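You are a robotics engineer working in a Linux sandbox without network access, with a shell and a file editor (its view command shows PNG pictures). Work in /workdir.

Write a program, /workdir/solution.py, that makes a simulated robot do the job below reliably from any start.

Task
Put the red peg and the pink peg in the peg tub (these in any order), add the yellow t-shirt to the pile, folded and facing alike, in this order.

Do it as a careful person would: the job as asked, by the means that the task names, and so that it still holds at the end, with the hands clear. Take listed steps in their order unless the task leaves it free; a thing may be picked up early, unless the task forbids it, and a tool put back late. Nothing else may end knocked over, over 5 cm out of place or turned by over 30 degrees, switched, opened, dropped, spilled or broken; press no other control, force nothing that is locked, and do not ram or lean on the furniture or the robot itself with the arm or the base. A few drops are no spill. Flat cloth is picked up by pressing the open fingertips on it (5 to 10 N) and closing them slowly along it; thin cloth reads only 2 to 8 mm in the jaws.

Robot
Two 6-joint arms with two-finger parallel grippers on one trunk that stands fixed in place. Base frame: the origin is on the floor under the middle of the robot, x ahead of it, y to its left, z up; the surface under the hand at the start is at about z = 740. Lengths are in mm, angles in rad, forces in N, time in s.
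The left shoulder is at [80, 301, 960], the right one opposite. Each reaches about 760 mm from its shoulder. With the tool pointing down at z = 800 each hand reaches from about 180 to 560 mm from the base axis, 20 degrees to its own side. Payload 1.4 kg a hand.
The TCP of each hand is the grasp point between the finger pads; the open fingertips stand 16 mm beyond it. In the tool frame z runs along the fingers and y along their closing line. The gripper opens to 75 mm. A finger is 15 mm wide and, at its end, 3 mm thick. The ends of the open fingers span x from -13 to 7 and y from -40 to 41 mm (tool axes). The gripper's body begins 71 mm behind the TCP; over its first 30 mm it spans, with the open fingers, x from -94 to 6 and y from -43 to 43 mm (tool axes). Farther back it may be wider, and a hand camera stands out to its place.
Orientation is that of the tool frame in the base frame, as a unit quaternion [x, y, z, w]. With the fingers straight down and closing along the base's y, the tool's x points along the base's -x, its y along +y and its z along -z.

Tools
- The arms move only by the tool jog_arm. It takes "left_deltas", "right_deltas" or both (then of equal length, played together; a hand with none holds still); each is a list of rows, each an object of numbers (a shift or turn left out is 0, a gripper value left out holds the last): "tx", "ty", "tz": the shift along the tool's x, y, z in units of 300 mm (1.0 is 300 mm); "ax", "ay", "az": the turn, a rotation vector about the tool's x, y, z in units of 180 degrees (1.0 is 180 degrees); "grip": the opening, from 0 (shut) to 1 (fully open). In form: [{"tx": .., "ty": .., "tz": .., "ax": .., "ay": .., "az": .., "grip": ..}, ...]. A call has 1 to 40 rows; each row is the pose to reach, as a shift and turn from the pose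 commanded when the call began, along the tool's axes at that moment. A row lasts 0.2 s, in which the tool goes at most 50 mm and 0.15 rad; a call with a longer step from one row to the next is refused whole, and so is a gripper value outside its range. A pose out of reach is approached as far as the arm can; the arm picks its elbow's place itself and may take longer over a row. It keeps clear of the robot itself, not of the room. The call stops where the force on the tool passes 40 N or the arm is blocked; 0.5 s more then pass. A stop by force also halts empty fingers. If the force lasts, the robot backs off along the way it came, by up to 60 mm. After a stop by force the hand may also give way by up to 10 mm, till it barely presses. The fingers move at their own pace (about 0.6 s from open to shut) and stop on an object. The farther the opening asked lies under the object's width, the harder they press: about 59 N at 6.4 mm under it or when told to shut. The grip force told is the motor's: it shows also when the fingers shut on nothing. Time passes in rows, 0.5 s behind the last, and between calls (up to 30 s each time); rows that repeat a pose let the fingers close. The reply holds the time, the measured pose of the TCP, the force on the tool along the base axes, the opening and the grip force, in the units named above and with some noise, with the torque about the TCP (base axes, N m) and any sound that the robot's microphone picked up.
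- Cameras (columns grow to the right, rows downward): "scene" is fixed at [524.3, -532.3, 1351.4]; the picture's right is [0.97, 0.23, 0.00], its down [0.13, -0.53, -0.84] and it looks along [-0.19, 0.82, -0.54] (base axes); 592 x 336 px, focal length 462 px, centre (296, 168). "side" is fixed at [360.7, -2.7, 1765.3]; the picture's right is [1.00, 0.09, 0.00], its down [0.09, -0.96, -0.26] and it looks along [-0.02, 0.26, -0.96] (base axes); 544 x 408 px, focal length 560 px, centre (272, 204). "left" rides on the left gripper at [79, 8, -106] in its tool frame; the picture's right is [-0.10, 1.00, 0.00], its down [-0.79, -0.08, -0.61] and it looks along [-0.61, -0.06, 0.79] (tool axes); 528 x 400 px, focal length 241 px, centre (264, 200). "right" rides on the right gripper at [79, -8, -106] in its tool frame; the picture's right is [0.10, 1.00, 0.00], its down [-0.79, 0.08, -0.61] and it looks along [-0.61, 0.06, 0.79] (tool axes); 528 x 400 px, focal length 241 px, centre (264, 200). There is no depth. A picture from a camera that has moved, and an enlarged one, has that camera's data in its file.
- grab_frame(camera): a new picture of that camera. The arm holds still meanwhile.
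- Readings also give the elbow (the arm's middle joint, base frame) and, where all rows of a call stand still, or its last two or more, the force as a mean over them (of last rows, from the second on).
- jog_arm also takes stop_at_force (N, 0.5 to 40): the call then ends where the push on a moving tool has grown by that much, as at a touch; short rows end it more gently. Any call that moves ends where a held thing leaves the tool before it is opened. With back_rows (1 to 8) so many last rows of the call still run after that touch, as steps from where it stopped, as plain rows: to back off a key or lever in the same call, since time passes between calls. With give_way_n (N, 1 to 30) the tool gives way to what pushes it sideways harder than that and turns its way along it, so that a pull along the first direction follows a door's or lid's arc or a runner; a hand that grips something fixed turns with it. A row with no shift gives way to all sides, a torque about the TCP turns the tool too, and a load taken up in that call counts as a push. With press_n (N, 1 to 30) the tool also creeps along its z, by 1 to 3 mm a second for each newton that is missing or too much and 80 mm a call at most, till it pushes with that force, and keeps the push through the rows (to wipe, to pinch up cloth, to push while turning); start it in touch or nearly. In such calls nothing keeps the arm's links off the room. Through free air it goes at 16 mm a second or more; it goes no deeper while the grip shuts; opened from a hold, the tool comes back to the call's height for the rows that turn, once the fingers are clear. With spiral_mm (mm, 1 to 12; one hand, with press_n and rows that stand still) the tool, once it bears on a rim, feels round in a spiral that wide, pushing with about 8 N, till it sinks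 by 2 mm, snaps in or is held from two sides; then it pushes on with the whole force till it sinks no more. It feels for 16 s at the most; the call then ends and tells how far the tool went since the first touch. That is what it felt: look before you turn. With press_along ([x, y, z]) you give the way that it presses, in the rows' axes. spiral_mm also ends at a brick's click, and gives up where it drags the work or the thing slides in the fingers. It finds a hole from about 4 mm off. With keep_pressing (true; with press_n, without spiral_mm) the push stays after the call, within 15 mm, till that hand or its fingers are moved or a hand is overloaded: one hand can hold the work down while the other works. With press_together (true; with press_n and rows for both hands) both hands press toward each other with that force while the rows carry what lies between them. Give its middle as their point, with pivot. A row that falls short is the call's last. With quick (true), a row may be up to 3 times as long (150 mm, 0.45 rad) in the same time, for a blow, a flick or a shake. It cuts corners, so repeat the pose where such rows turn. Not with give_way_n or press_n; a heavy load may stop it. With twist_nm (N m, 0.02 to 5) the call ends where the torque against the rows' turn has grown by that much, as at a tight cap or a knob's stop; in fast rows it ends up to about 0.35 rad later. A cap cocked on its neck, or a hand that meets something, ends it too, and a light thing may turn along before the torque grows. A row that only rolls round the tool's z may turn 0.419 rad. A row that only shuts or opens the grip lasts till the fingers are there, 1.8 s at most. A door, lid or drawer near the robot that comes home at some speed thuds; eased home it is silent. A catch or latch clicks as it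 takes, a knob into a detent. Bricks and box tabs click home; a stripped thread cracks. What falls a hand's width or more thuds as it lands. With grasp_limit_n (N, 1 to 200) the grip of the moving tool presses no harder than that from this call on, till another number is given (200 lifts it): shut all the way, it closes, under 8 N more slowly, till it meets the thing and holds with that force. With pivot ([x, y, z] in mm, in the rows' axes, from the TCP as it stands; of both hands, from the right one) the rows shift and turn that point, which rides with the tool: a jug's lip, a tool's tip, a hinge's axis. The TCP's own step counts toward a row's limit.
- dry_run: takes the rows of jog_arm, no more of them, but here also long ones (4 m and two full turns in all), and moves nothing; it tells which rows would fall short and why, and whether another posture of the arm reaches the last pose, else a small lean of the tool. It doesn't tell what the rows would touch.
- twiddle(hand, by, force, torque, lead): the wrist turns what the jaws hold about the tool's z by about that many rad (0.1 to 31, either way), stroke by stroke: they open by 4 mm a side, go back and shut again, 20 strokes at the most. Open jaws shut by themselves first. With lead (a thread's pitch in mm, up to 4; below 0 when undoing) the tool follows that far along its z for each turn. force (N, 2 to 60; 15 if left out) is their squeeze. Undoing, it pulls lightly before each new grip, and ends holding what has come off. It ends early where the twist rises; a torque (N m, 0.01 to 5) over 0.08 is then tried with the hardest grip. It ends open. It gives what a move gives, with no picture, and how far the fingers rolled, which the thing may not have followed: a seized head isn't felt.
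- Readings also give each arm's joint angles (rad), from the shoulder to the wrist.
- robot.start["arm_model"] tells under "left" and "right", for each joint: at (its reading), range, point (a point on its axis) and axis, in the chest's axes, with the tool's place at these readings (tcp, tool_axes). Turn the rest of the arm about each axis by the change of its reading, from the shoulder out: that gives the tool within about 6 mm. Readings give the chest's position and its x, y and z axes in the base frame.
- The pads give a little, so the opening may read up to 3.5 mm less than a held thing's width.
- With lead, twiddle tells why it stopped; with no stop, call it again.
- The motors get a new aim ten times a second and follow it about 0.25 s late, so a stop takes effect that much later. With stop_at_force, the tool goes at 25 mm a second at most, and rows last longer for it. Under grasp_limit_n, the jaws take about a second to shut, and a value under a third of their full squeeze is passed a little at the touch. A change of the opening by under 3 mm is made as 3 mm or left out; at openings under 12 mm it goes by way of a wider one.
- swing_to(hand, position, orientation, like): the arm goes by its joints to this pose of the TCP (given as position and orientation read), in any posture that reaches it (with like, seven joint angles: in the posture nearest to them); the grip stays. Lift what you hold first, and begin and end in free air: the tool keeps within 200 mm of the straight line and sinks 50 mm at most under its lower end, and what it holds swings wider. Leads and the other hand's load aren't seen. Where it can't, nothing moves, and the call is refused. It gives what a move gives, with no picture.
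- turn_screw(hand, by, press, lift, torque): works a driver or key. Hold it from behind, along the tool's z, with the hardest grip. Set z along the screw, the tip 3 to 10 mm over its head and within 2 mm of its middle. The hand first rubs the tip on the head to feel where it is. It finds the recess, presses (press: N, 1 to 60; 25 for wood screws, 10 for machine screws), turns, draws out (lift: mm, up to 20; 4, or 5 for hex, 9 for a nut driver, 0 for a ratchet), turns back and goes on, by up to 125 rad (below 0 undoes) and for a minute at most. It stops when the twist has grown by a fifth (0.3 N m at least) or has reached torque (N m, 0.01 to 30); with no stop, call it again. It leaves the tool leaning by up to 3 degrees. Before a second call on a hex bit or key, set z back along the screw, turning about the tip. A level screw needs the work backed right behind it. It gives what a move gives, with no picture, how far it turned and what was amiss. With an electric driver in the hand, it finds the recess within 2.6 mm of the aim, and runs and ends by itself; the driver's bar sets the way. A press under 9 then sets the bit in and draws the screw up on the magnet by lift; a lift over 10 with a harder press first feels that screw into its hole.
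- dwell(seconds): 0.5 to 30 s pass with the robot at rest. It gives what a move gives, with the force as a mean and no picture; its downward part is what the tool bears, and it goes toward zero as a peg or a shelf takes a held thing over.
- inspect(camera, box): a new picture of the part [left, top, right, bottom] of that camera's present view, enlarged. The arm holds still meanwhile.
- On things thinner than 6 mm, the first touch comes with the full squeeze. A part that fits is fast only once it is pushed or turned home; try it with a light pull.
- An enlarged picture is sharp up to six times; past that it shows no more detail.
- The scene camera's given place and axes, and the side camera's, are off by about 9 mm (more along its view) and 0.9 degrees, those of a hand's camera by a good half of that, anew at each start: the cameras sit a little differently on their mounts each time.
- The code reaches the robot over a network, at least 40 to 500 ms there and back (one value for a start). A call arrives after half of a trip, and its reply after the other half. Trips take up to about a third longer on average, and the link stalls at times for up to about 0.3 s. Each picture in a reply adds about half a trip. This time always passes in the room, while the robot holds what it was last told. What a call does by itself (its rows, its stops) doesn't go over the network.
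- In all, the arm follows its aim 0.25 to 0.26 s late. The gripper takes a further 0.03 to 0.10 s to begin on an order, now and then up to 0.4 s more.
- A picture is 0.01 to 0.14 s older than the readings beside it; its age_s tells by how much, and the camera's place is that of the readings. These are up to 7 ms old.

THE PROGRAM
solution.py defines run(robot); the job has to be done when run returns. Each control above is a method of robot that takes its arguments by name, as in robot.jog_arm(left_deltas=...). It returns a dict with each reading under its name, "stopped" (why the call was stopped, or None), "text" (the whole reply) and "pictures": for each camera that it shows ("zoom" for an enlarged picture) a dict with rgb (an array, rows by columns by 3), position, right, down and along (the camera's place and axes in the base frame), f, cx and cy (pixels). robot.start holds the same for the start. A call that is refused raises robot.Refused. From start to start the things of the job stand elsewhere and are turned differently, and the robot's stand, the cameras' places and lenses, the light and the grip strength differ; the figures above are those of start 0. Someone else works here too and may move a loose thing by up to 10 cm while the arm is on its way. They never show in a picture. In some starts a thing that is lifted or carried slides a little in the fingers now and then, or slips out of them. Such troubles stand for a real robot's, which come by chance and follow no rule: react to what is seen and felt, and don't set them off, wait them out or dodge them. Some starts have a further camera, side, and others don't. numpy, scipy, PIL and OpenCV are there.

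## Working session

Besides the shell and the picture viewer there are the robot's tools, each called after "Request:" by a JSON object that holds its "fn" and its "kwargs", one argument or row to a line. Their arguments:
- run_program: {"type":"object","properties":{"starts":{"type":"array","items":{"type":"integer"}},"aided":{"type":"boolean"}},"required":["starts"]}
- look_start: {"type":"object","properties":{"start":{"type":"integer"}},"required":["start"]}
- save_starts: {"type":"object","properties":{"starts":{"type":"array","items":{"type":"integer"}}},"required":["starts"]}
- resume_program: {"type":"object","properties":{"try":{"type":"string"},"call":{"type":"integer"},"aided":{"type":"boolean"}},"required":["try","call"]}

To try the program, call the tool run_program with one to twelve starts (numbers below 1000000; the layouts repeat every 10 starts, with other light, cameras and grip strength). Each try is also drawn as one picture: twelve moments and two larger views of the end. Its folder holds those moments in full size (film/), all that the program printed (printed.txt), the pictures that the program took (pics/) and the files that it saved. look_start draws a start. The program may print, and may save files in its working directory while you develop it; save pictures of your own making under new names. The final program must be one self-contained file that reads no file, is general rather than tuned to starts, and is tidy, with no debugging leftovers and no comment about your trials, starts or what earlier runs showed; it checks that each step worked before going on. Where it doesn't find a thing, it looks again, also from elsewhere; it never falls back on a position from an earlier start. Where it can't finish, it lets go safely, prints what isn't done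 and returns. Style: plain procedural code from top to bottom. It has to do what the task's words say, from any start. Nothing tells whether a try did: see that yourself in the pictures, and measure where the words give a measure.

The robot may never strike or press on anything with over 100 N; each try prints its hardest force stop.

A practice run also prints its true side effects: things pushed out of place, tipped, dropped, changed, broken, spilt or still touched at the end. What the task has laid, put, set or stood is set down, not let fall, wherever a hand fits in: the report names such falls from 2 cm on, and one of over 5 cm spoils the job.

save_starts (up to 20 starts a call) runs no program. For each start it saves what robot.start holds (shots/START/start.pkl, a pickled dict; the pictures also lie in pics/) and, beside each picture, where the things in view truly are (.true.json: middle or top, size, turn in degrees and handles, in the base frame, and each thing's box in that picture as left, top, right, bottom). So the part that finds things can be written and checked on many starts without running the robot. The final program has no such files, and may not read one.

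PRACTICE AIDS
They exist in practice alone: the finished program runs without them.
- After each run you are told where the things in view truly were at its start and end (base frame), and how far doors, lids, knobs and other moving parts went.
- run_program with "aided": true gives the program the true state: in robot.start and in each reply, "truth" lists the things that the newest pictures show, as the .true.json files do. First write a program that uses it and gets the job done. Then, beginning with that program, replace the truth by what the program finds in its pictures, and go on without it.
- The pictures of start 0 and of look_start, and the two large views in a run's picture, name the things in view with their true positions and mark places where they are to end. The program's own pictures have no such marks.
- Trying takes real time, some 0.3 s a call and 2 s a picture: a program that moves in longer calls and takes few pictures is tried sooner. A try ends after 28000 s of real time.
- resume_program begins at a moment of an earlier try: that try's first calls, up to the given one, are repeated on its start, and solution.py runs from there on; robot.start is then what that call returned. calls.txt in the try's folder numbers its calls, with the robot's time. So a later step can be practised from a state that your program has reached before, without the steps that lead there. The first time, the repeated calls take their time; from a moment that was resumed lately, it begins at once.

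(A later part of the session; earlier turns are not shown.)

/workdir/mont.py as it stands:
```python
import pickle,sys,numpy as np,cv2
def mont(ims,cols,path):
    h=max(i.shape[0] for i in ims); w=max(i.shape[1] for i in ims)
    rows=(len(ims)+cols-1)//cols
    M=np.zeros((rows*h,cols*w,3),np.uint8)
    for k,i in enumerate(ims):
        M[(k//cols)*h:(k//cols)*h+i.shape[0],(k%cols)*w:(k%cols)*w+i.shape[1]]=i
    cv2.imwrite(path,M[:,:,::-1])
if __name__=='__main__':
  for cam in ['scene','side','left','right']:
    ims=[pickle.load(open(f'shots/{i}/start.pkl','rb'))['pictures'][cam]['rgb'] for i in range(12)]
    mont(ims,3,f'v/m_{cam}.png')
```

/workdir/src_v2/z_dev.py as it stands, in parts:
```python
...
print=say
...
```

```bash
cd /workdir && cat src/c_see.py src/d_pegs.py
```

```text
# ---------------------------------------------------------------- pictures

def camera_pose(view, fix=None):
    """The place and axes of a view's camera; a hand's camera with its arm's correction."""
    if view["link"] is None:
        return view["place"], view["axes"]
    fix = arms[view["camera"]]["fix"] if fix is None else fix
    tip, R = corrected(view["link"], fix)
    return tip + R @ (view["place"] + fix[9:12] - TIP), R @ rotation(fix[6:9]) @ view["axes"]


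def project(view, points):
    place, axes = camera_pose(view)
    d = (points - place) @ axes
    return d[..., :2] / np.maximum(d[..., 2:], 1e-3) * view["f"] + view["centre"]


def on_plane(view, pixels, z, fix=None):
    """Where the pixels' rays meet the height z, and about how many mm a pixel spans there."""
    place, axes = camera_pose(view, fix)
    rays = np.c_[(pixels - view["centre"]) / view["f"], np.ones(len(pixels))] @ axes.T
    down = np.maximum(-rays[:, 2], 0.02)
    depth = (place[2] - z) / down
    span = depth * np.sqrt(np.linalg.norm(rays, axis=1) / down) / view["f"]
    return place[:2] + rays[:, :2] * depth[:, None], span


def hand_mask(view, opening):
    """The pixels of a hand camera that its own gripper covers."""
    mask = np.zeros(view["rgb"].shape[:2], np.uint8)
    tip, R = corrected(view["link"], arms[view["camera"]]["fix"])
    half = opening / 2
    parts = [[(x, s * y, z) for s in (-1, 1) for x, y, z in ((8, 70, -64), (-94, 70, -100), (20, 60, -90))]]
    for s in (-1, 1):
        parts.append([(x, s * (half + y), z) for x, y, z in
                      ((8, -2, 17), (8, 6, 17), (10, -3, -68), (10, 30, -52), (-35, -3, -68), (-14, -2, 17))])
    for part in parts:
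        corners = project(view, tip + (np.array(part) - TIP) @ R.T)
        cv2.fillConvexPoly(mask, cv2.convexHull(np.clip(corners, -3000, 3000).astype(np.int32)), 1)
    return mask > 0


def table_colour(view):
    """The colour of the bare table in this camera, which serves as its white."""
    grid = np.mgrid[260:740:10, -250:620:10].reshape(2, -1).T
    u, v = project(view, np.c_[grid, np.full(len(grid), TABLE)]).astype(int).T
    rows, columns = view["rgb"].shape[:2]
    inside = (u >= 0) & (u < columns) & (v >= 0) & (v < rows)
    colours = cv2.blur(view["rgb"], (3, 3))[v[inside], u[inside]] + 1.0
    colours = colours[(colours.min(1) > 0.6 * colours.max(1)) & (colours.max(1) < 250)]
    if len(colours) < 30:
        return np.array([1.03, 1.0, 0.85])
    colours = colours[colours.sum(1) >= np.median(colours.sum(1))]
    return np.median(colours / colours[:, 1:2], axis=0)


def colour_labels(rgb, white):
    image = cv2.GaussianBlur(rgb.astype(np.float32), (0, 0), 0.7) / white + 4
    a, b = np.log(image[..., 0] / image[..., 1]), np.log(image[..., 2] / image[..., 1])
    chroma, hue, light = np.hypot(a, b), np.degrees(np.arctan2(b, a)), image.max(2)
    labels = np.where(chroma < 0.38, BARE, OTHER).astype(np.uint8)
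    for label, least, first, last in ((OTHER, 0.2, -160, -115), (YELLOW, 0.38, -100, -65), (GREEN, 0.5, -165, -125),
                                      (RED, 0.38, -25, 14), (PINK, 0.25, 20, 50), (BLUE, 0.3, 115, 170)):
        labels[(chroma > least) & (hue > first) & (hue < last)] = label
    labels[light < 0.22 * np.percentile(light, 80)] = UNKNOWN
    return labels


def as_view(camera, picture):
    view = {"camera": camera, "rgb": picture["rgb"], "f": picture["f"], "link": None,
            "centre": np.array([picture["cx"], picture["cy"]]), "place": np.array(picture["position"], float),
            "axes": np.array([picture["right"], picture["down"], picture["along"]], float).T}
    if camera in HANDS:
        R = from_quaternion(now[camera + "_orientation"])
        view.update(link=chain(camera, joints(camera)), axes=R.T @ view["axes"],
                    place=(view["place"] - now[camera + "_position"]) @ R)
    if camera not in whites:
        whites[camera] = table_colour(view)
    view["labels"] = colour_labels(view["rgb"], whites[camera])
    if camera in HANDS:
        view["labels"][hand_mask(view, now[camera + "_grip_width"])] = UNKNOWN
    return view


def look(camera):
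    if camera in HANDS:
        now.update(robot.dwell(seconds=0.5))
    reply = robot.grab_frame(camera=camera)
    seen(reply)  #dev
    return as_view(camera, reply["pictures"][camera])


def viewpoint(hand, place, yaw, height):
    """The pose at this height from which the hand's camera has a place in clear view."""
    for tilt in np.arange(0, 50, 3.0):
        R = tool(yaw, tilt, outward(hand, place))
        camera, ray = R @ (CAMERA - TIP), R @ CLEAR_VIEW
        tip = at(place[:2] - camera[:2] - ray[:2] * (TABLE + 15 - height - camera[2]) / ray[2], height)
        if can_reach(hand, tip, R):
            return tip, R
    raise Failed(f"the {hand} hand cannot look at {np.round(place[:2])}")


def look_from_above(hand, place, yaw, height):
    go(hand, *viewpoint(hand, place, yaw, height), 75.0 if arms[hand]["opening"] else None)
    return look(hand)


def top_view(view, frame, box, z):
    """The labels on a 1 mm grid over box = (first u, last u, first v, last v) of a frame, at height z."""
    uv = np.moveaxis(np.mgrid[box[0]:box[1], box[2]:box[3]], 0, -1) + 0.5
    xy = to_base(frame, uv)
    pixels = project(view, np.dstack([xy, np.full(xy.shape[:2], z)])) - 0.5
    return cv2.remap(view["labels"], np.clip(pixels, -9, 9000).astype(np.float32), None, cv2.INTER_NEAREST)


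def blobs(mask, bridge):
    """The connected parts of a mask, gaps and holes closed, as arrays of grid points; largest first."""
    kernel = cv2.getStructuringElement(cv2.MORPH_ELLIPSE, (bridge, bridge))
    closed = cv2.morphologyEx(mask.astype(np.uint8), cv2.MORPH_CLOSE, kernel)
    found = []
    for contour in cv2.findContours(closed, cv2.RETR_EXTERNAL, cv2.CHAIN_APPROX_SIMPLE)[0]:
        if cv2.contourArea(contour) > 150:
            found.append(np.argwhere(cv2.drawContours(np.zeros_like(closed), [contour], 0, 1, -1)) + 0.5)
    return sorted(found, key=len, reverse=True)


def rectangle(points):
    """The smallest rectangle round the points, as (x, y, angle of its length, length, width)."""
    (x, y), (a, b), angle = cv2.minAreaRect(points.astype(np.float32))
    return np.array([x, y, wrap(angle + (90 if b > a else 0), 180), max(a, b), min(a, b)])


def find_things(view, label, z, bridge):
    """The patches of one colour on the table, as arrays of base (x, y)."""
    box = (180, 860, -260, 740)
    labels = top_view(view, np.zeros(3), box, z)
    return [points + [box[0], box[2]] for points in blobs(labels == label, bridge)]


def cloth_edge(view, most):
    """Pixels along which yellow meets the bare table."""
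    labels, near = view["labels"], np.ones((3, 3), np.uint8)
    yellow, bare = (labels == YELLOW).astype(np.uint8), (labels == BARE).astype(np.uint8)
    yellow = cv2.morphologyEx(yellow, cv2.MORPH_OPEN, np.ones((5, 5), np.uint8))
    edge = (yellow & cv2.dilate(bare, near)) | (bare & cv2.dilate(yellow, near))
    edge &= cv2.erode((labels == YELLOW).astype(np.uint8) | bare, np.ones((5, 5), np.uint8), borderValue=0)
    pixels = np.argwhere(edge)[:, ::-1] + 0.5
    return pixels[np.linspace(0, len(pixels) - 1, min(most, len(pixels))).astype(int)]


# ---------------------------------------------------------------- finding the shirt, calibration

def search_shirt(views):
    """The flat shirt's frame, roughly, from any views: the placing of the outline that covers most yellow."""
    box, cell = (40, 940, -500, 700), 10
    votes = 0
    for view in views:
        labels = top_view(view, np.zeros(3), box, CLOTH)
        votes = votes + cv2.resize((labels == YELLOW) - 0.5 * (labels == BARE), None, fx=1 / cell, fy=1 / cell,
                                   interpolation=cv2.INTER_AREA)
    best, middle = (0.0, None), np.array([225.0, 0.0])
    for angle in range(-180, 180, 5):
        shape = to_base(np.array([320, 320, angle]), OUTLINE - middle) / cell
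        mask = cv2.fillPoly(np.zeros((64, 64), np.float32), [shape[:, ::-1].round().astype(np.int32)], 1)
        score = cv2.filter2D(np.clip(votes, -1, 1), -1, mask / mask.sum(), borderType=cv2.BORDER_CONSTANT)
        if score.max() > best[0]:
            place = (np.array(np.unravel_index(score.argmax(), score.shape)) + 0.5) * cell + [box[0], box[2]]
            best = score.max(), np.r_[place - unit(angle) * middle[0], angle]
    return best[1] if best[0] > 0.5 else None


def shirt_edge(view, frame, most):
    """The cloth's edge pixels that lie near the outline in this frame, and are seen sharply."""
    pixels = cloth_edge(view, 2000)
    points, span = on_plane(view, pixels, CLOTH)
    pixels = pixels[(np.abs(offsets(to_frame(frame, points), OUTLINE)) < 25 + 15 * span) & (span < 3.2)]
    return pixels[np.linspace(0, len(pixels) - 1, min(most, len(pixels))).astype(int)]


def fit_shirt(views, frame, keep=None):
    """The shirt's frame fitted to the edges seen, and the share of them that it explains."""
    points = np.vstack([on_plane(v, shirt_edge(v, frame, 300), CLOTH)[0] for v in views])
    if keep is not None:
        points = points[keep(to_frame(frame, points))]
    if len(points) < 40:
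        return frame, 0.0
    frame = robust_fit(lambda f: offsets(to_frame(f, points), OUTLINE), frame, np.array([50, 50, 15]),
                       (30, 20, 12, 8, 5, 3, 3))
    return frame, float(np.mean(np.abs(offsets(to_frame(frame, points), OUTLINE)) < 7))


def find_fingertips(views):
    """The open fingertips in the tool frame and in the picture: they alone stay dark in all views."""
    light = np.max([cv2.GaussianBlur(v["rgb"].max(2) / np.percentile(v["rgb"].max(2), 80), (0, 0), 0.7)
                    for v in views], axis=0)
    points = np.array([[5.5, -40.2, 16], [5.5, 40.2, 16]])
    d = (points - views[0]["place"]) @ views[0]["axes"]
    found = []
    for u, v in (d[:, :2] / d[:, 2:] * views[0]["f"] + views[0]["centre"] - 25).astype(int):
        patch = light[v:v + 55, u:u + 50]
        dark = patch < (np.percentile(patch, 3) + np.percentile(patch, 80)) / 2
        _, parts, sizes, _ = cv2.connectedComponentsWithStats(dark.astype(np.uint8))
        rows, columns = np.nonzero(parts == 1 + sizes[1:, cv2.CC_STAT_AREA].argmax())
        found.append((u + columns[rows <= rows.min() + 1].mean() + 0.5, v + rows.min()))
    return points, np.array(found)


def calibration_views(frame):
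    """Each hand looks at the shirt from high up and from where it will later work."""
    views = {}
    x, y = to_base(frame, (225, 0)) - [225, 0]
    for hand, s in SIDE.items():
        views[hand] = []
        for dx, dy, z, yaw, tilt, toward in ((60, 160, 990, -15, 10, None), (190, 110, 990, -90, 14, None),
                                             (270, 210, 860, 10, 22, 10), (170, 60, 920, 45, 10, None),
                                             (60, -90, 860, -55, 27, -55)):
            tip = np.array([max(x + dx, 300), np.clip(y, -50, 110) + s * dy, z])
            go(hand, tip, reaching(hand, tip, s * yaw, tilt, None if toward is None else s * toward), 75.0)
            views[hand].append(look(hand))
        rest(hand)
    return views


def calibrate(views, frame):
    """Fit the joints' zero errors, the cameras' mounts and the shirt's frame so that all views agree."""
    edges = {h: [shirt_edge(v, frame, 90) for v in views[h]] for h in HANDS}
    tips = {h: find_fingertips(views[h]) for h in HANDS}

    def misfits(x):
        found = []
        for hand, fix in zip(HANDS, x[:24].reshape(2, 12)):
            for view, pixels in zip(views[hand], edges[hand]):
                points, span = on_plane(view, pixels, CLOTH, fix)
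                found.append(offsets(to_frame(x[24:], points), OUTLINE) / (0.6 * span + 0.25))
            view = views[hand][0]
            d = (tips[hand][0] - view["place"] - fix[9:12]) @ rotation(fix[6:9]) @ view["axes"]
            found.append(np.tile((d[:, :2] / d[:, 2:] * view["f"] + view["centre"] - tips[hand][1]).ravel(), 12))
        return found

    spread = np.repeat([0.012, 0.04, 0.008, 4.5], 3)
    x = robust_fit(lambda x: np.concatenate(misfits(x)), np.r_[np.zeros(24), frame],
                   np.r_[spread, spread, 30, 30, 8], (20, 12, 8, 5, 3, 2, 2, 2))
    errors = [np.median(np.abs(e)) for e in misfits(x) if len(e) > 20]
    say("calibration", np.round(errors, 1), x[24:].round(1), np.degrees(x[:6]).round(1), np.degrees(x[12:18]).round(1))  #dev
    if len(errors) < 9 or np.mean(np.array(errors) < 3) < 0.85:
        return None
    for hand, fix in zip(HANDS, x[:24].reshape(2, 12)):
        arms[hand]["fix"] = fix
        arms[hand]["aim"] = corrected(chain(hand, arms[hand]["q"]), fix)
    return x[24:]


def find_shirt_and_calibrate():
    views = [as_view(camera, picture) for camera, picture in robot.start["pictures"].items()]
    rest(*HANDS)
    for attempt in range(3):
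        frame = search_shirt(views)
        if frame is not None:
            frame = calibrate(calibration_views(fit_shirt(views, frame)[0]), fit_shirt(views, frame)[0])
        if frame is not None:
            return frame
        views = [look("scene")]
        for hand, s in SIDE.items():
            views.append(look_from_above(hand, np.array([440 + 30 * attempt, 80 + s * 80]), -s * 70, 1000))
            rest(hand)
    raise Failed("the flat yellow t-shirt was not found")


# ---------------------------------------------------------------- pegs

PEG_HEIGHT = 16.0
TUB_RIM = TABLE + 35
PILE_TOP = TABLE + 42
SEARCH_PLACES = ((360, 310), (600, 450), (380, 500), (280, 270), (500, 260), (280, 400), (380, 60), (560, -60), (560, 620))


def nearest(candidates, near):
    return min(candidates, key=lambda c: np.linalg.norm(c[:2] - near[:2])) if candidates else None


def is_whole(view, thing, z):
    """Whether nothing hides the border of a rectangle."""
    length, width = int(thing[3] / 2) + 6, int(thing[4] / 2) + 6
    return np.mean(top_view(view, thing[:3], (-length, length, -width, width), z) == UNKNOWN) < 0.02


def see_peg(view, colour, near, z=TABLE + PEG_HEIGHT / 2, shortest=62):
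    """The peg of this colour as a rectangle along its middle line, or None."""
    pegs = []
    for points in find_things(view, colour, z, 9):
        frame = np.r_[points.mean(0), wrap(heading(np.linalg.eigh(np.cov(points.T))[1][:, 1]), 180)]
        u, v = to_frame(frame, points).T
        if shortest < np.ptp(u) < 110 and np.ptp(v) < 36:
            pegs.append(np.r_[to_base(frame, ((u.min() + u.max()) / 2, 0)), frame[2], np.ptp(u), np.ptp(v)])
    return nearest(pegs, near)


def see_tub(view, near):
    """The tub's rim as a rectangle, or None."""
    tubs = [rectangle(points) for points in find_things(view, GREEN, TUB_RIM, 13) if len(points) > 5000]
    return nearest([t for t in tubs if 100 < t[3] < 175 and 60 < t[4] < 125 and t[1] > -100], near)


def see_pile(view, near):
    """The top of the pile as a rectangle, or None."""
    piles = [rectangle(points) for points in find_things(view, BLUE, PILE_TOP - 10, 25) if len(points) > 12000]
    return nearest([p for p in piles if p[3] < 290 and p[4] < 260], near)


def search(name, see, near, yaw, z, height):
    """Look where a thing is expected, then from other places, till it lies wholly in view."""
    places = [near] + list(SEARCH_PLACES)
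    for attempt in range(14):
        if not places:
            break
        place = np.array(places.pop(0), float)
        try:
            view = look_from_above("left", place, yaw + (0, 30, -30)[attempt % 3], height)
        except Failed:
            continue
        found = see(view, near)
        if found is not None and is_whole(view, found, z) and np.linalg.norm(found[:2] - place[:2]) < 70:
            return view, found
        if found is None and attempt == 0:
            found = see(look("scene"), near)
        if found is not None:
            places.insert(0, found)
    raise Failed(f"the {name} was not found")


def find_tub(near):
    return search("peg tub", see_tub, near, 70, TUB_RIM, 940)


def find_pile(near):
    return search("pile", see_pile, near, 10, PILE_TOP, 1010)


def release_pose(tub, across):
    """The pose for letting go of a peg in the tub: as low as the fingers fit in over its near wall."""
    out = outward("left", tub)
    side = unit(tub[2] + 90) * np.sign(unit(tub[2] + 90) @ unit(out))
    place, choices = tub[:2] + side * across, []
    for off in (0, -15, 15, -28, 28):
        for yaw in (tub[2] + off - 180, tub[2] + off, tub[2] + off + 180):
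            if not -60 <= yaw - out <= 108:
                continue
            try:
                R = reaching("left", at(place, TABLE + 20), yaw)
            except Failed:
                continue
            roll = np.degrees(np.arctan2(R[:2, 2] @ side, -R[2, 2]))
            pitch = np.degrees(np.arcsin(-R[2, 0]))
            gap = 44 + across - 14 * np.cos(np.radians(roll))
            z = max(TABLE + 8 + 11 * abs(R[2, 1]) + 0.6 * max(pitch - 24, 0),
                    TUB_RIM + 2 + 14 * np.sin(np.radians(roll)) - gap * np.tan(np.radians(70 - max(roll, 0))))
            choices.append((z + 0.15 * abs(off) + 0.2 * abs(pitch), at(place, z), yaw, pitch))
    if not choices:
        raise Failed("the peg tub is out of reach")
    return min(choices, key=lambda c: c[0])[1:]


def holds_peg():
    return 6 < now["left_grip_width"] < 30


def pick_peg(name, colour, near, pitch, pile):
    """Take the peg by its middle, the tool pitched as it will be in the tub as far as there is room."""
    for _ in range(4):
        view, peg = search(name, lambda view, near: see_peg(view, colour, near), near, 0, TABLE, 900)
        floor = TABLE
        if np.all(np.abs(to_frame(pile, peg)) < pile[3:] / 2):
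            floor = PILE_TOP
            peg = nearest([p for p in (see_peg(view, colour, peg, floor + PEG_HEIGHT / 2, 45), peg) if p is not None][:1], peg)
        for tilt in np.arange(min(pitch, 24), -25, -8):
            grip = at(peg[:2] + unit(peg[2]) * tilt / 10, floor + 4)
            try:
                R = reaching("left", grip + UP * 45, peg[2], tilt, peg[2])
            except Failed:
                R = reaching("left", grip + UP * 45, peg[2])
            path = [(at(grip, 860), reaching("left", at(grip, 860), peg[2]), 36.0), (grip + UP * 45, R, None)]
            if is_clear({"left": path + [(grip, R, None)]}):
                break
        else:
            raise Failed(f"the {name} is out of reach")
        move({"left": path}, step=(40, 20))
        near, again = peg, see_peg(look("left"), colour, peg, floor + PEG_HEIGHT / 2, 40)
        say(name, peg.round(), None if again is None else again.round())  #dev
        if again is not None and np.all(np.abs(to_frame(peg, again)) < (22, 7)) and abs(wrap(again[2] - peg[2], 180)) < 14:
            break
    grip[:2] += unit(peg[2] + 90) * (0 if again is None else np.clip(to_frame(peg, again)[1], -7, 7))
    if move({"left": [(grip + UP * 24, R, None), (grip, R, None)]}, step=7):
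        settle(["left"], 6)
        move({"left": [(None, None, 0.0)]}, grasp_limit_n=25)
    move({"left": [(grip + UP * 25, None, None), (at(grip, PILE_TOP + 45), path[0][1], None)]}, step=25)
    return peg, holds_peg()


def place_peg(tub, across, pile):
    """Carry the peg round the pile to the tub, see that the tub is still there, and set the peg down in it."""
    for _ in range(3):
        tip, yaw, _ = release_pose(tub, across)
        above = at(tip[:2] - unit(outward("left", tip)) * 25, TUB_RIM + 65)
        corner = np.array([min(tip[0], pile[0] + 170), min(tip[1], pile[1] - 130), PILE_TOP + 45])
        way = [corner, above] if arms["left"]["aim"][0][0] < corner[0] - 60 else [above]
        path = [(p, reaching("left", p, yaw + outward("left", p) - outward("left", above)), None) for p in way]
        if not move({"left": path}, step=35) or not holds_peg():
            return tub
        labels = top_view(look("left"), tub[:3], (-60, 60, -36, 36), TUB_RIM - 8)
        say("tub", tub.round(), np.bincount(labels.ravel(), minlength=8))  #dev
        if np.mean(labels == GREEN) > 0.2 and np.mean(labels == BARE) < 0.1:
            break
        tub = find_tub(tub)[1]
    tip, yaw, _ = release_pose(tub, across)
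    R = reaching("left", tip + UP * 5, yaw)
    over = at(tip[:2] - unit(outward("left", tip)) * 6, TUB_RIM + 25)
    move({"left": [(over, reaching("left", over, yaw), None), (tip, R, None)]}, step=(15, 8))
    settle(["left"], 8)
    move({"left": [(None, None, now["left_grip_width"] + 10), (None, None, None),
                   (tip - R[:, 2] * 12 + UP * 25, None, None), (above, reaching("left", above, yaw), None)]},
         step=20, grasp_limit_n=200)
    return tub


def is_in_tub(view, colour, tub):
    return (top_view(view, tub[:3], (-66, 66, -42, 42), TABLE + 20) == colour).sum() > 120


def put_pegs_in_tub(pile):
    """Gives the names of the pegs that are not in the tub."""
    pegs = {"red peg": (RED, 16), "pink peg": (PINK, -2)}
    view, tub = find_tub(np.array(SEARCH_PLACES[1], float))
    for name, (colour, across) in pegs.items():
        peg = np.array(SEARCH_PLACES[0], float)
        for _ in range(5):
            if is_in_tub(view, colour, tub):
                break
            peg, held = pick_peg(name, colour, peg, release_pose(tub, across)[2], pile)
            if held:
                view, tub = find_tub(place_peg(tub, across, pile))
    return [name for name, (colour, _) in pegs.items() if not is_in_tub(view, colour, tub)]
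```

```bash
cd /workdir && python3 rr.py 4 1.0 200,580,-230,170,752 023 bundle; for d in runs/023_start*; do echo $d; grep -E "holds|bundle|MISSED|neck" $d/log.txt | cut -c1-200 | tail -5; done
```

```text
24
runs/023_start0
bundle [296.7 106.3  -1.1] length 221.0 edge [86. 84. 82. 80. 80. 80. 80. 80. 80.]
bundle [296.7 107.1  -0.9] length 221.0 edge [86. 84. 82. 82. 80. 80. 80. 80. 82.]
holds {'right': array([ 32.76343082, -17.54785672]), 'left': array([180.17279063, -19.51591623])} [2.7, 5.4]
{'name': 'yellow t-shirt', 'centre': [353.0, 241.0, 793.0], 'corners': [[316.0, 134.0, 796.0], [500.0, 147.0, 793.0], [494.0, 329.0, 786.0], [253.0, 288.0, 774.0]], 'top_z': 837.0, 'own_corners': [[50
{'name': 'yellow t-shirt', 'centre': [336.0, 436.0, 793.0], 'corners': [[301.0, 331.0, 795.0], [479.0, 336.0, 798.0], [474.0, 532.0, 787.0], [236.0, 480.0, 770.0]], 'top_z': 836.0, 'own_corners': [[48
runs/023_start1
bundle [266.7 137.7   0.7] length 227.0 edge [100. 100.  98.  96.  96.  96.  96.  94.  94.]
bundle [265.7 137.3   0.8] length 226.0 edge [100. 100.  98.  98.  96.  96.  94.  94.  94.]
holds {'right': array([ 34.85972222, -19.22703793]), 'left': array([178.93486206, -19.27106883])} [1.8, 6.2]
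{'name': 'yellow t-shirt', 'centre': [329.0, 260.0, 795.0], 'corners': [[283.0, 149.0, 760.0], [454.0, 203.0, 790.0], [429.0, 369.0, 783.0], [232.0, 294.0, 792.0]], 'top_z': 833.0, 'own_corners': [[42
{'name': 'yellow t-shirt', 'centre': [334.0, 428.0, 794.0], 'corners': [[257.0, 336.0, 750.0], [439.0, 340.0, 795.0], [453.0, 515.0, 783.0], [245.0, 481.0, 792.0]], 'top_z': 832.0, 'own_corners': [[42
runs/023_start12
bundle [288.4 123.4   7.4] length 230.0 edge [104. 108. 120. 124. 124. 124. 122. 122. 122.]
MISSED ['right']
holds {'right': array([ 34.35590965, -15.43486335]), 'left': array([178.85717626, -13.88078387])} [2.6, 1.6]
{'name': 'yellow t-shirt', 'centre': [350.0, 271.0, 800.0], 'corners': [[326.0, 182.0, 803.0], [496.0, 218.0, 785.0], [392.0, 390.0, 781.0], [256.0, 290.0, 761.0]], 'top_z': 844.0, 'own_corners': [[44
{'name': 'yellow t-shirt', 'centre': [331.0, 448.0, 800.0], 'corners': [[305.0, 361.0, 805.0], [476.0, 394.0, 784.0], [376.0, 565.0, 779.0], [239.0, 472.0, 770.0]], 'top_z': 844.0, 'own_corners': [[42
runs/023_start13
bundle [301.7 112.5  -2.3] length 226.0 edge [96. 92. 90. 88. 88. 86. 86. 84. 86.]
bundle [301.7 113.5  -2. ] length 226.0 edge [98. 94. 92. 90. 90. 88. 88. 86. 88.]
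holds {'right': array([ 31.29168587, -15.03067502]), 'left': array([178.59716587, -13.82416558])} [2.5, 3.6]
{'name': 'yellow t-shirt', 'centre': [371.0, 253.0, 791.0], 'corners': [[512.0, 136.0, 795.0], [526.0, 325.0, 783.0], [314.0, 322.0, 788.0], [285.0, 217.0, 747.0]], 'top_z': 829.0, 'own_corners': [[53
{'name': 'yellow t-shirt', 'centre': [351.0, 484.0, 790.0], 'corners': [[276.0, 425.0, 747.0], [516.0, 401.0, 793.0], [487.0, 589.0, 783.0], [282.0, 540.0, 793.0]], 'top_z': 828.0, 'own_corners': [[49
runs/023_start16
bundle [297.4 137.4  -2.4] length 222.0 edge [90. 84. 82. 80. 80. 78. 78. 74. 72.]
bundle [300.4 136.6  -2. ] length 222.0 edge [88. 84. 82. 80. 80. 78. 78. 76. 72.]
holds {'right': array([ 31.21058551, -14.40176341]), 'left': array([180.66216772, -14.2711758 ])} [1.6, 3.5]
{'name': 'yellow t-shirt', 'centre': [332.0, 285.0, 795.0], 'corners': [[301.0, 184.0, 808.0], [477.0, 186.0, 791.0], [362.0, 399.0, 797.0], [239.0, 337.0, 778.0]], 'top_z': 842.0, 'own_corners': [[41
{'name': 'yellow t-shirt', 'centre': [346.0, 475.0, 794.0], 'corners': [[322.0, 370.0, 799.0], [502.0, 391.0, 789.0], [363.0, 591.0, 795.0], [247.0, 516.0, 777.0]], 'top_z': 841.0, 'own_corners': [[42
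runs/023_start17
bundle [304.9 118.8  -2.2] length 224.0 edge [98. 96. 94. 92. 90. 90. 90. 88. 86.]
bundle [304.9 119.   -2.1] length 224.0 edge [98. 98. 94. 92. 92. 90. 90. 88. 88.]
holds {'right': array([ 31.53412323, -14.61942676]), 'left': array([178.99090122, -16.73374398])} [1.8, 2.8]
{'name': 'yellow t-shirt', 'centre': [360.0, 272.0, 796.0], 'corners': [[381.0, 160.0, 796.0], [511.0, 172.0, 790.0], [383.0, 388.0, 787.0], [253.0, 268.0, 753.0]], 'top_z': 847.0, 'own_corners': [[42
{'name': 'yellow t-shirt', 'centre': [335.0, 497.0, 795.0], 'corners': [[383.0, 393.0, 796.0], [507.0, 438.0, 788.0], [330.0, 614.0, 782.0], [234.0, 464.0, 752.0]], 'top_z': 845.0, 'own_corners': [[40
runs/023_start24
bundle [302.2 111.2  -3. ] length 229.0 edge [90. 90. 86. 82. 82. 80. 80. 78. 78.]
bundle [302.2 111.7  -3. ] length 229.0 edge [90. 90. 88. 84. 82. 80. 80. 78. 78.]
holds {'right': array([ 31.22096331, -19.73348284]), 'left': array([179.68774389, -19.14414803])} [3.4, 5.3]
{'name': 'yellow t-shirt', 'centre': [374.0, 250.0, 794.0], 'corners': [[496.0, 128.0, 793.0], [523.0, 300.0, 796.0], [278.0, 301.0, 771.0], [322.0, 150.0, 802.0]], 'top_z': 831.0, 'own_corners': [[49
{'name': 'yellow t-shirt', 'centre': [356.0, 472.0, 794.0], 'corners': [[335.0, 362.0, 802.0], [511.0, 396.0, 790.0], [484.0, 563.0, 796.0], [251.0, 496.0, 782.0]], 'top_z': 831.0, 'own_corners': [[46
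runs/023_start25
bundle [309.6 115.2   1.1] length 225.0 edge [90. 92. 92. 92. 92. 92. 92. 90. 90.]
bundle [309.6 115.2   1.3] length 226.0 edge [90. 92. 92. 92. 94. 92. 92. 92. 92.]
holds {'right': array([ 34.28386899, -18.28418711]), 'left': array([177.21276936, -21.98264957])} [4.3, 6.5]
{'name': 'yellow t-shirt', 'centre': [394.0, 257.0, 798.0], 'corners': [[325.0, 158.0, 802.0], [515.0, 169.0, 800.0], [506.0, 336.0, 805.0], [288.0, 325.0, 790.0]], 'top_z': 829.0, 'own_corners': [[48
{'name': 'yellow t-shirt', 'centre': [397.0, 459.0, 798.0], 'corners': [[331.0, 356.0, 801.0], [522.0, 375.0, 798.0], [505.0, 544.0, 805.0], [288.0, 522.0, 789.0]], 'top_z': 829.0, 'own_corners': [[48
runs/023_start26
bundle [301.8 127.   -2.7] length 222.0 edge [90. 90. 88. 88. 86. 86. 82. 82. 80.]
bundle [302.8 127.9  -2.6] length 223.0 edge [92. 90. 88. 90. 88. 86. 84. 82. 82.]
holds {'right': array([ 31.02409373, -18.20423893]), 'left': array([180.03841417, -19.84093678])} [4.8, 2.4]
{'name': 'yellow t-shirt', 'centre': [353.0, 284.0, 790.0], 'corners': [[491.0, 158.0, 792.0], [510.0, 341.0, 792.0], [261.0, 356.0, 779.0], [304.0, 183.0, 796.0]], 'top_z': 825.0, 'own_corners': [[50
{'name': 'yellow t-shirt', 'centre': [362.0, 457.0, 790.0], 'corners': [[502.0, 334.0, 787.0], [512.0, 529.0, 790.0], [263.0, 517.0, 776.0], [323.0, 352.0, 797.0]], 'top_z': 824.0, 'own_corners': [[51
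runs/023_start29
bundle [302.8 114.5  -1.4] length 225.0 edge [94. 94. 92. 90. 88. 88. 88. 88. 86.]
bundle [304.8 113.9  -1.3] length 226.72400000000198 edge [94. 92. 92. 88. 88. 88. 88. 88. 86.]
holds {'right': array([ 34.38390619, -18.3479489 ]), 'left': array([178.01950199, -21.92025459])} [6.0, 5.6]
{'name': 'yellow t-shirt', 'centre': [408.0, 244.0, 794.0], 'corners': [[316.0, 157.0, 795.0], [487.0, 139.0, 806.0], [513.0, 334.0, 793.0], [304.0, 321.0, 789.0]], 'top_z': 824.0, 'own_corners': [[51
{'name': 'yellow t-shirt', 'centre': [396.0, 417.0, 794.0], 'corners': [[331.0, 308.0, 795.0], [499.0, 326.0, 794.0], [481.0, 527.0, 792.0], [279.0, 471.0, 789.0]], 'top_z': 823.0, 'own_corners': [[49
runs/023_start6
bundle [300.1 124.2   1.2] length 226.0 edge [88. 92. 92. 92. 92. 90. 90. 88. 88.]
bundle [299.1 122.9   1.5] length 226.0 edge [86. 92. 90. 90. 90. 90. 90. 88. 88.]
holds {'right': array([ 33.11267367, -17.88677802]), 'left': array([179.32120914, -20.57390474])} [4.8, 5.0]
{'name': 'yellow t-shirt', 'centre': [390.0, 265.0, 795.0], 'corners': [[305.0, 177.0, 796.0], [484.0, 165.0, 782.0], [497.0, 359.0, 795.0], [279.0, 333.0, 792.0]], 'top_z': 826.0, 'own_corners': [[47
{'name': 'yellow t-shirt', 'centre': [388.0, 350.0, 795.0], 'corners': [[302.0, 261.0, 797.0], [497.0, 267.0, 798.0], [493.0, 446.0, 791.0], [276.0, 416.0, 791.0]], 'top_z': 825.0, 'own_corners': [[47
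runs/023_start8
bundle [304.2 116.5  -0.7] length 228.0 edge [90. 86. 84. 84. 84. 82. 82. 80. 78.]
bundle [306.2 117.3  -0.7] length 227.0 edge [90. 86. 86. 84. 86. 82. 82. 80. 78.]
holds {'right': array([ 31.95670869, -16.86871591]), 'left': array([179.63261962, -21.93603782])} [3.6, 4.7]
{'name': 'yellow t-shirt', 'centre': [368.0, 266.0, 796.0], 'corners': [[329.0, 165.0, 795.0], [497.0, 161.0, 802.0], [489.0, 357.0, 792.0], [283.0, 303.0, 783.0]], 'top_z': 839.0, 'own_corners': [[50
{'name': 'yellow t-shirt', 'centre': [330.0, 523.0, 796.0], 'corners': [[323.0, 416.0, 796.0], [486.0, 463.0, 792.0], [421.0, 644.0, 789.0], [240.0, 535.0, 792.0]], 'top_z': 839.0, 'own_corners': [[44
```

View /workdir/v/p.png

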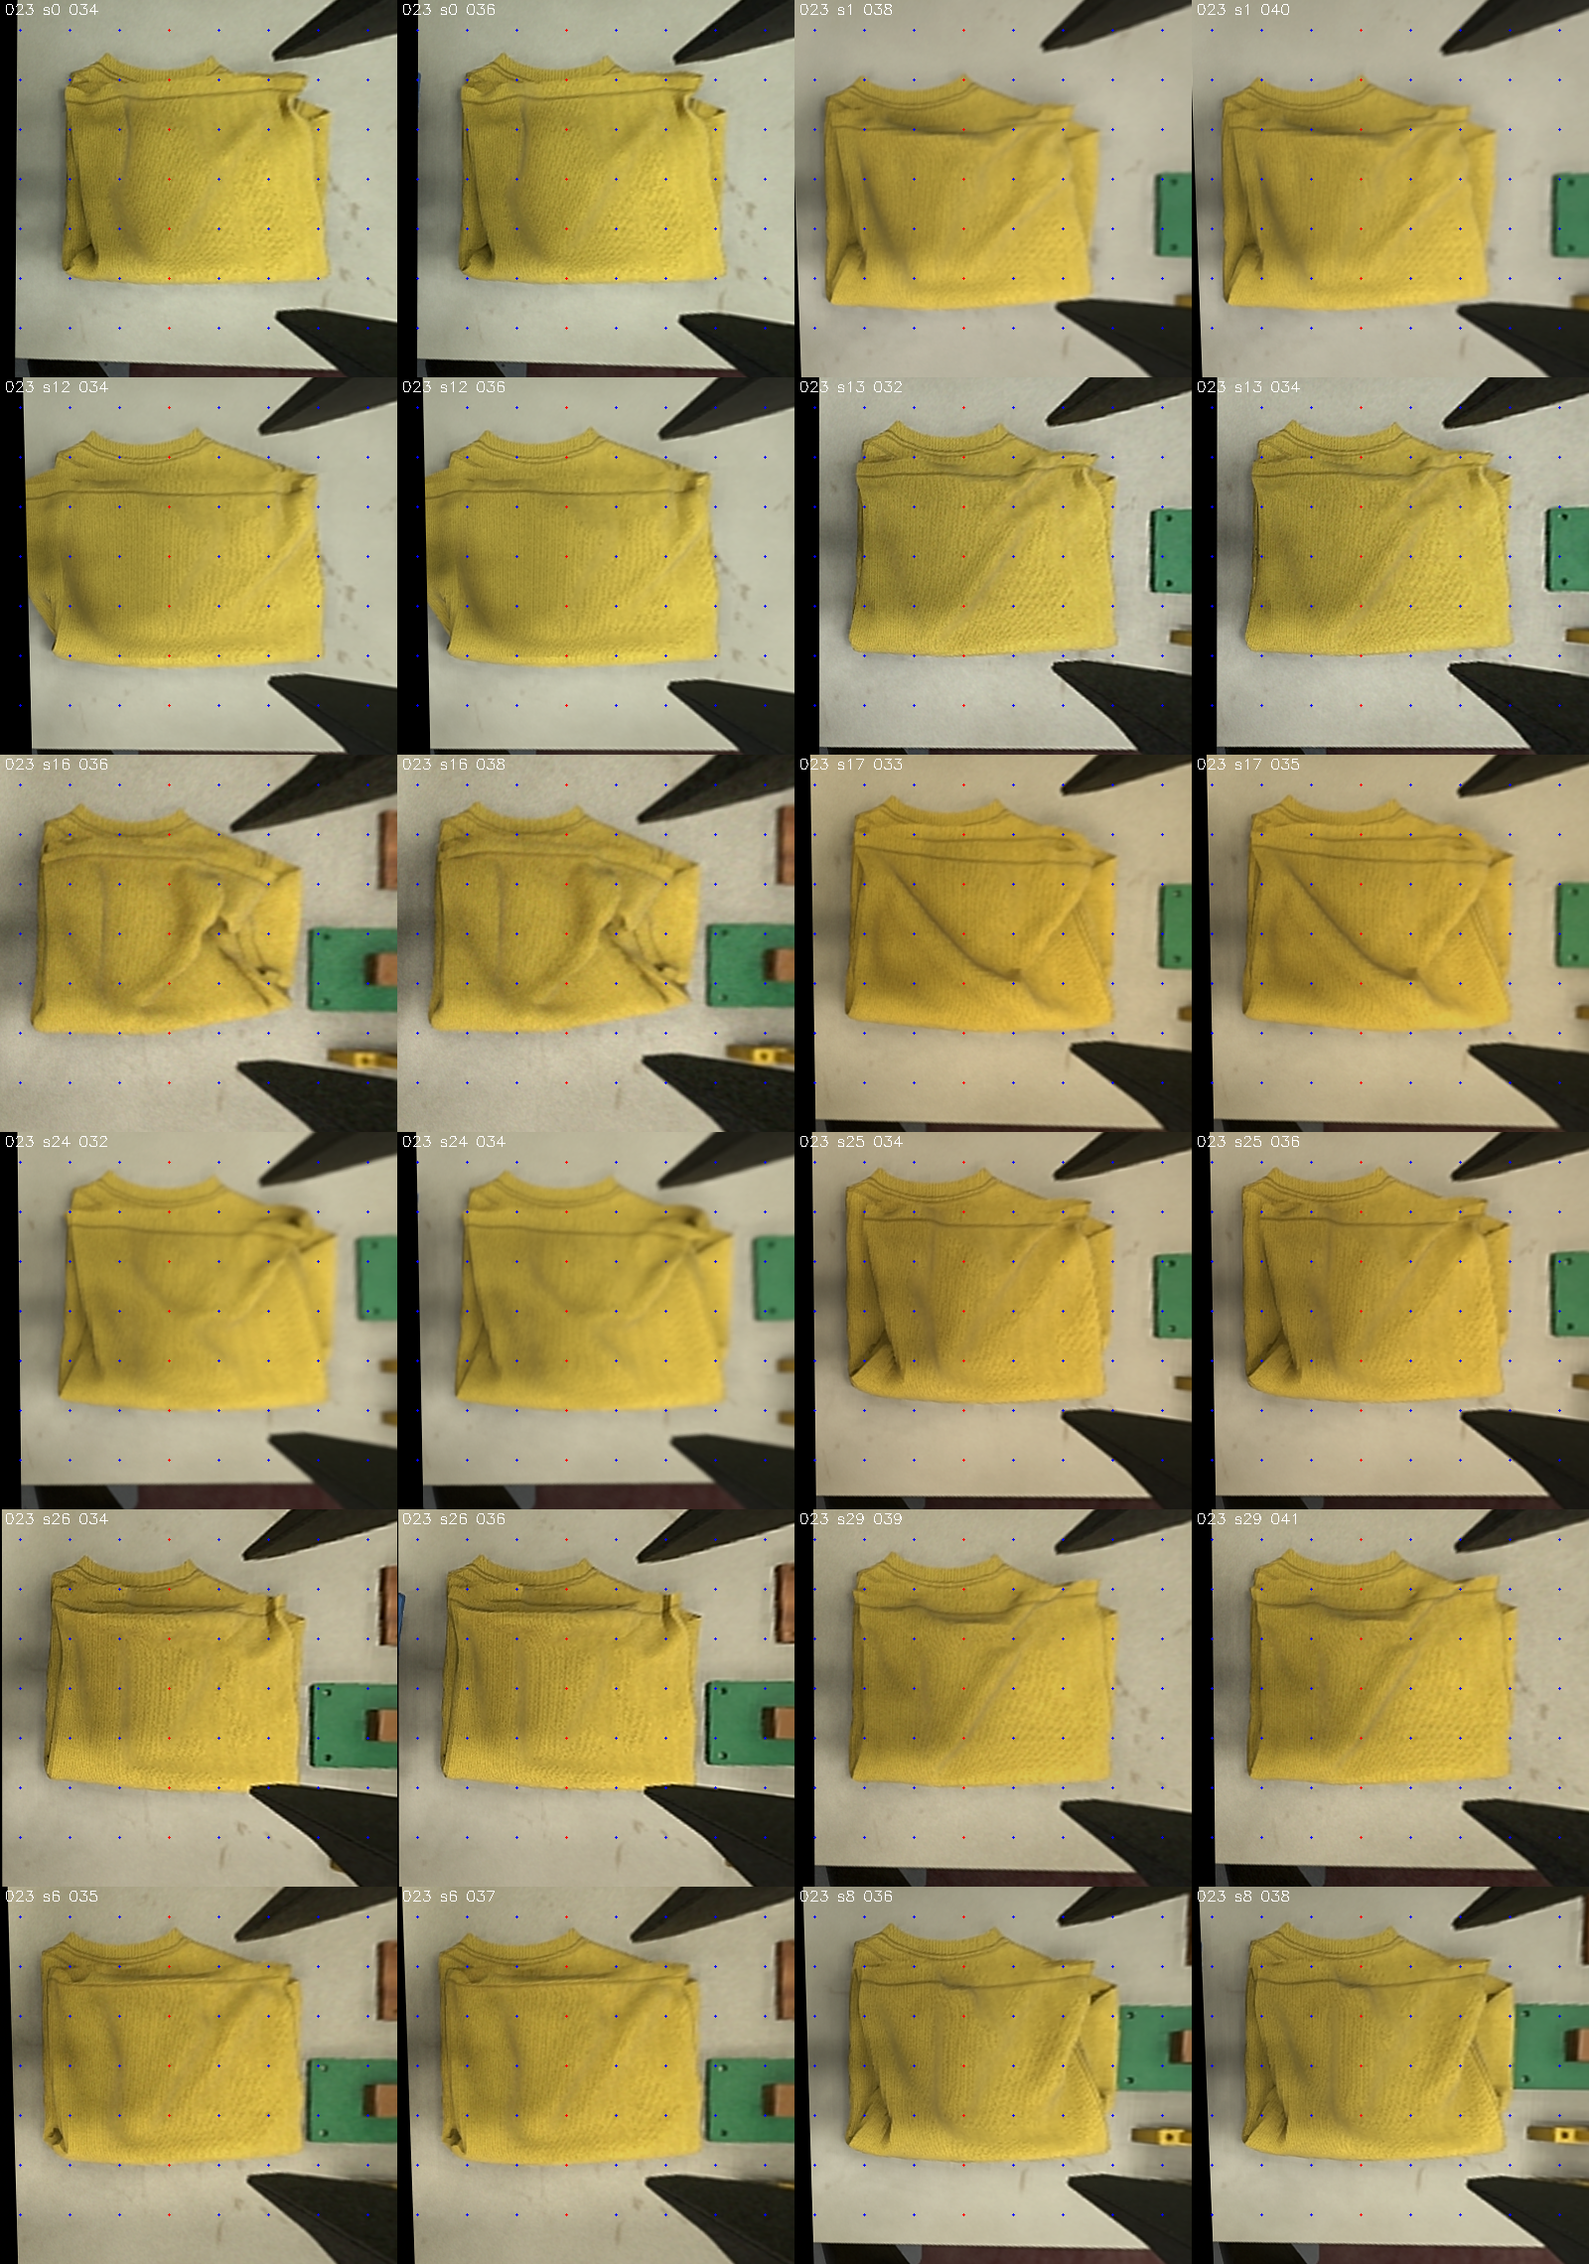

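```bash
cd /workdir && for s in 1 6 13 17 25 29; do echo == $s; grep -E "push_pile|^home|^work|^pile" runs/023_start$s/log.txt | cut -c1-220; done; python3 - <<'E'
import pickle,glob
print(open('/workdir/runs/023_start13/printed.txt').read()[-1500:])
E
ls runs/023_start13
```

```text
== 1
home [375. 548. -12. 220. 187.]
  push_pile:1016 t=275.4 r=924 |l [378 371 747] e[ 0  4 -1] F[ 7  4 -5] w75.0 
  push_pile:1017 t=277.4 r=927 |l [383 408 862] e[5 8 2] F[ 1 -2 -4] w75.0 
work [379.1 272.1   0.7] [375.3 274.3   1.3 220.9 181.4]
pile [375. 274.   1. 221. 181.]
  push_pile:1016 t=357.1 r=1503 |l [358 342 745] e[   2 -114   -2] F[-2  3  1] w75.0 stopped in row 30 (left hand): the force on the tool passed its limit at 40 N (the readings are from after the stop); the commanded pos
  push_pile:1017 t=360.2 r=1524 |l [362 340 862] e[ 4 -2  2] F[ 1  1 -6] w75.0 
pile [375. 548. -12. 220. 187.]
== 6
home [345. 542.   0. 221. 187.]
  push_pile:1016 t=257.1 r=894 |l [409 362 746] e[ 0  8 -2] F[ 8  4 -3] w74.5 
  push_pile:1017 t=259.1 r=897 |l [411 392 860] e[3 5 0] F[ 1  0 -4] w74.5 
work [411.2 259.6   1.2] [397.5 266.5   0.  220.  182. ]
pile [398. 266.   0. 220. 182.]
  push_pile:1016 t=335.4 r=1391 |l [381 257 746] e[  36 -190   -1] F[-3  2  0] w75.0 stopped in row 22 (left hand): the force on the tool passed its limit at 40 N (the readings are from after the stop); the commanded pos
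  push_pile:1017 t=338.4 r=1425 |l [384 255 860] e[ 3 -1  0] F[-1  1 -5] w75.0 
pile [345. 542.   0. 221. 187.]
== 13
home [367. 492.   9. 221. 183.]
  push_pile:1016 t=277.2 r=866 |l [426 338 748] e[1 3 0] F[ 7  4 -4] w75.0 
  push_pile:1017 t=279.3 r=870 |l [432 370 862] e[6 1 2] F[-1 -2 -4] w75.0 
work [421.  240.9  -2.3] [416.3 243.4  -2.  222.9 182. ]
pile [416. 243.  -2. 223. 182.]
  push_pile:1016 t=365.4 r=1429 |l [379 395 746] e[-2 -3 -1] F[ 6 -3 -3] w74.9 
  push_pile:1017 t=367.6 r=1441 |l [394 365 861] e[ 7 -1  1] F[ 1  1 -4] w74.9 
pile [367. 492.   9. 221. 183.]
== 17
home [375. 490.   9. 220. 183.]
  push_pile:1016 t=284.0 r=953 |l [427 342 746] e[ 0  0 -2] F[ 9  4 -3] w75.0 
  push_pile:1017 t=286.1 r=957 |l [434 376 862] e[5 1 2] F[ 1 -1 -3] w75.0 
work [423.9 247.3  -2.2] [423.3 245.8  -2.2 220.7 183.8]
pile [423. 246.  -2. 221. 184.]
  push_pile:1016 t=369.6 r=1502 |l [391 392 745] e[ 1 -4 -2] F[ 8 -3 -1] w75.0 
  push_pile:1017 t=371.8 r=1512 |l [397 363 861] e[ 1 -1  1] F[-1  1 -4] w75.0 
pile [375. 490.   9. 220. 183.]
== 25
home [359. 489.   1. 220. 186.]
  push_pile:1016 t=283.4 r=891 |l [419 347 746] e[ 0  2 -2] F[ 8  4 -3] w74.5 
  push_pile:1017 t=285.5 r=894 |l [425 380 862] e[6 1 2] F[ 0 -1 -4] w74.5 
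work [421.1 250.3   1.1] [414. 250.   0. 221. 183.]
pile [414. 250.   0. 221. 183.]
  push_pile:1016 t=368.2 r=1540 |l [372 357 745] e[ 11 -37  -2] F[-1  1  0] w74.9 stopped in row 36 (left hand): the force on the tool passed its limit at 40 N (the readings are from after the stop); the commanded pose i
  push_pile:1017 t=371.3 r=1563 |l [375 357 862] e[3 0 2] F[ 0  1 -5] w74.9 
pile [359. 489.   1. 220. 186.]
== 29
home [389. 429.   7. 220. 185.]
  push_pile:1016 t=282.3 r=960 |l [423 342 747] e[ 1  2 -1] F[ 7  4 -3] w74.6 
  push_pile:1017 t=284.4 r=963 |l [428 375 861] e[5 3 1] F[ 0 -2 -4] w74.6 
work [419.9 244.8  -1.4] [417.6 244.7  -0.9 222.3 182.1]
pile [418. 245.  -1. 222. 182.]
  push_pile:1016 t=362.6 r=1476 |l [401 332 745] e[ 0 -2 -2] F[ 7 -4 -3] w75.0 
  push_pile:1017 t=364.6 r=1487 |l [409 300 861] e[ 4 -1  1] F[ 0  1 -4] w75.0 
pile [389. 429.   7. 220. 185.]

calls.txt
film
film.png
log.txt
pics
printed.txt
solution.py
state.pkl
view001_scene.pkl
view002_right.pkl
view003_left.pkl
view004_side.pkl
view005_left.pkl
view006_left.pkl
view007_left.pkl
view008_left.pkl
view009_left.pkl
view010_right.pkl
view011_right.pkl
view012_right.pkl
view013_right.pkl
view014_right.pkl
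view015_left.pkl
view016_left.pkl
view017_left.pkl
view018_left.pkl
view019_left.pkl
view020_left.pkl
view021_left.pkl
view022_left.pkl
view023_left.pkl
view024_left.pkl
view025_left.pkl
view026_left.pkl
view027_left.pkl
view028_left.pkl
view029_left.pkl
view030_left.pkl
view031_right.pkl
view032_left.pkl
view033_left.pkl
view034_left.pkl
view035_left.pkl
view036_right.pkl
view037_left.pkl
```

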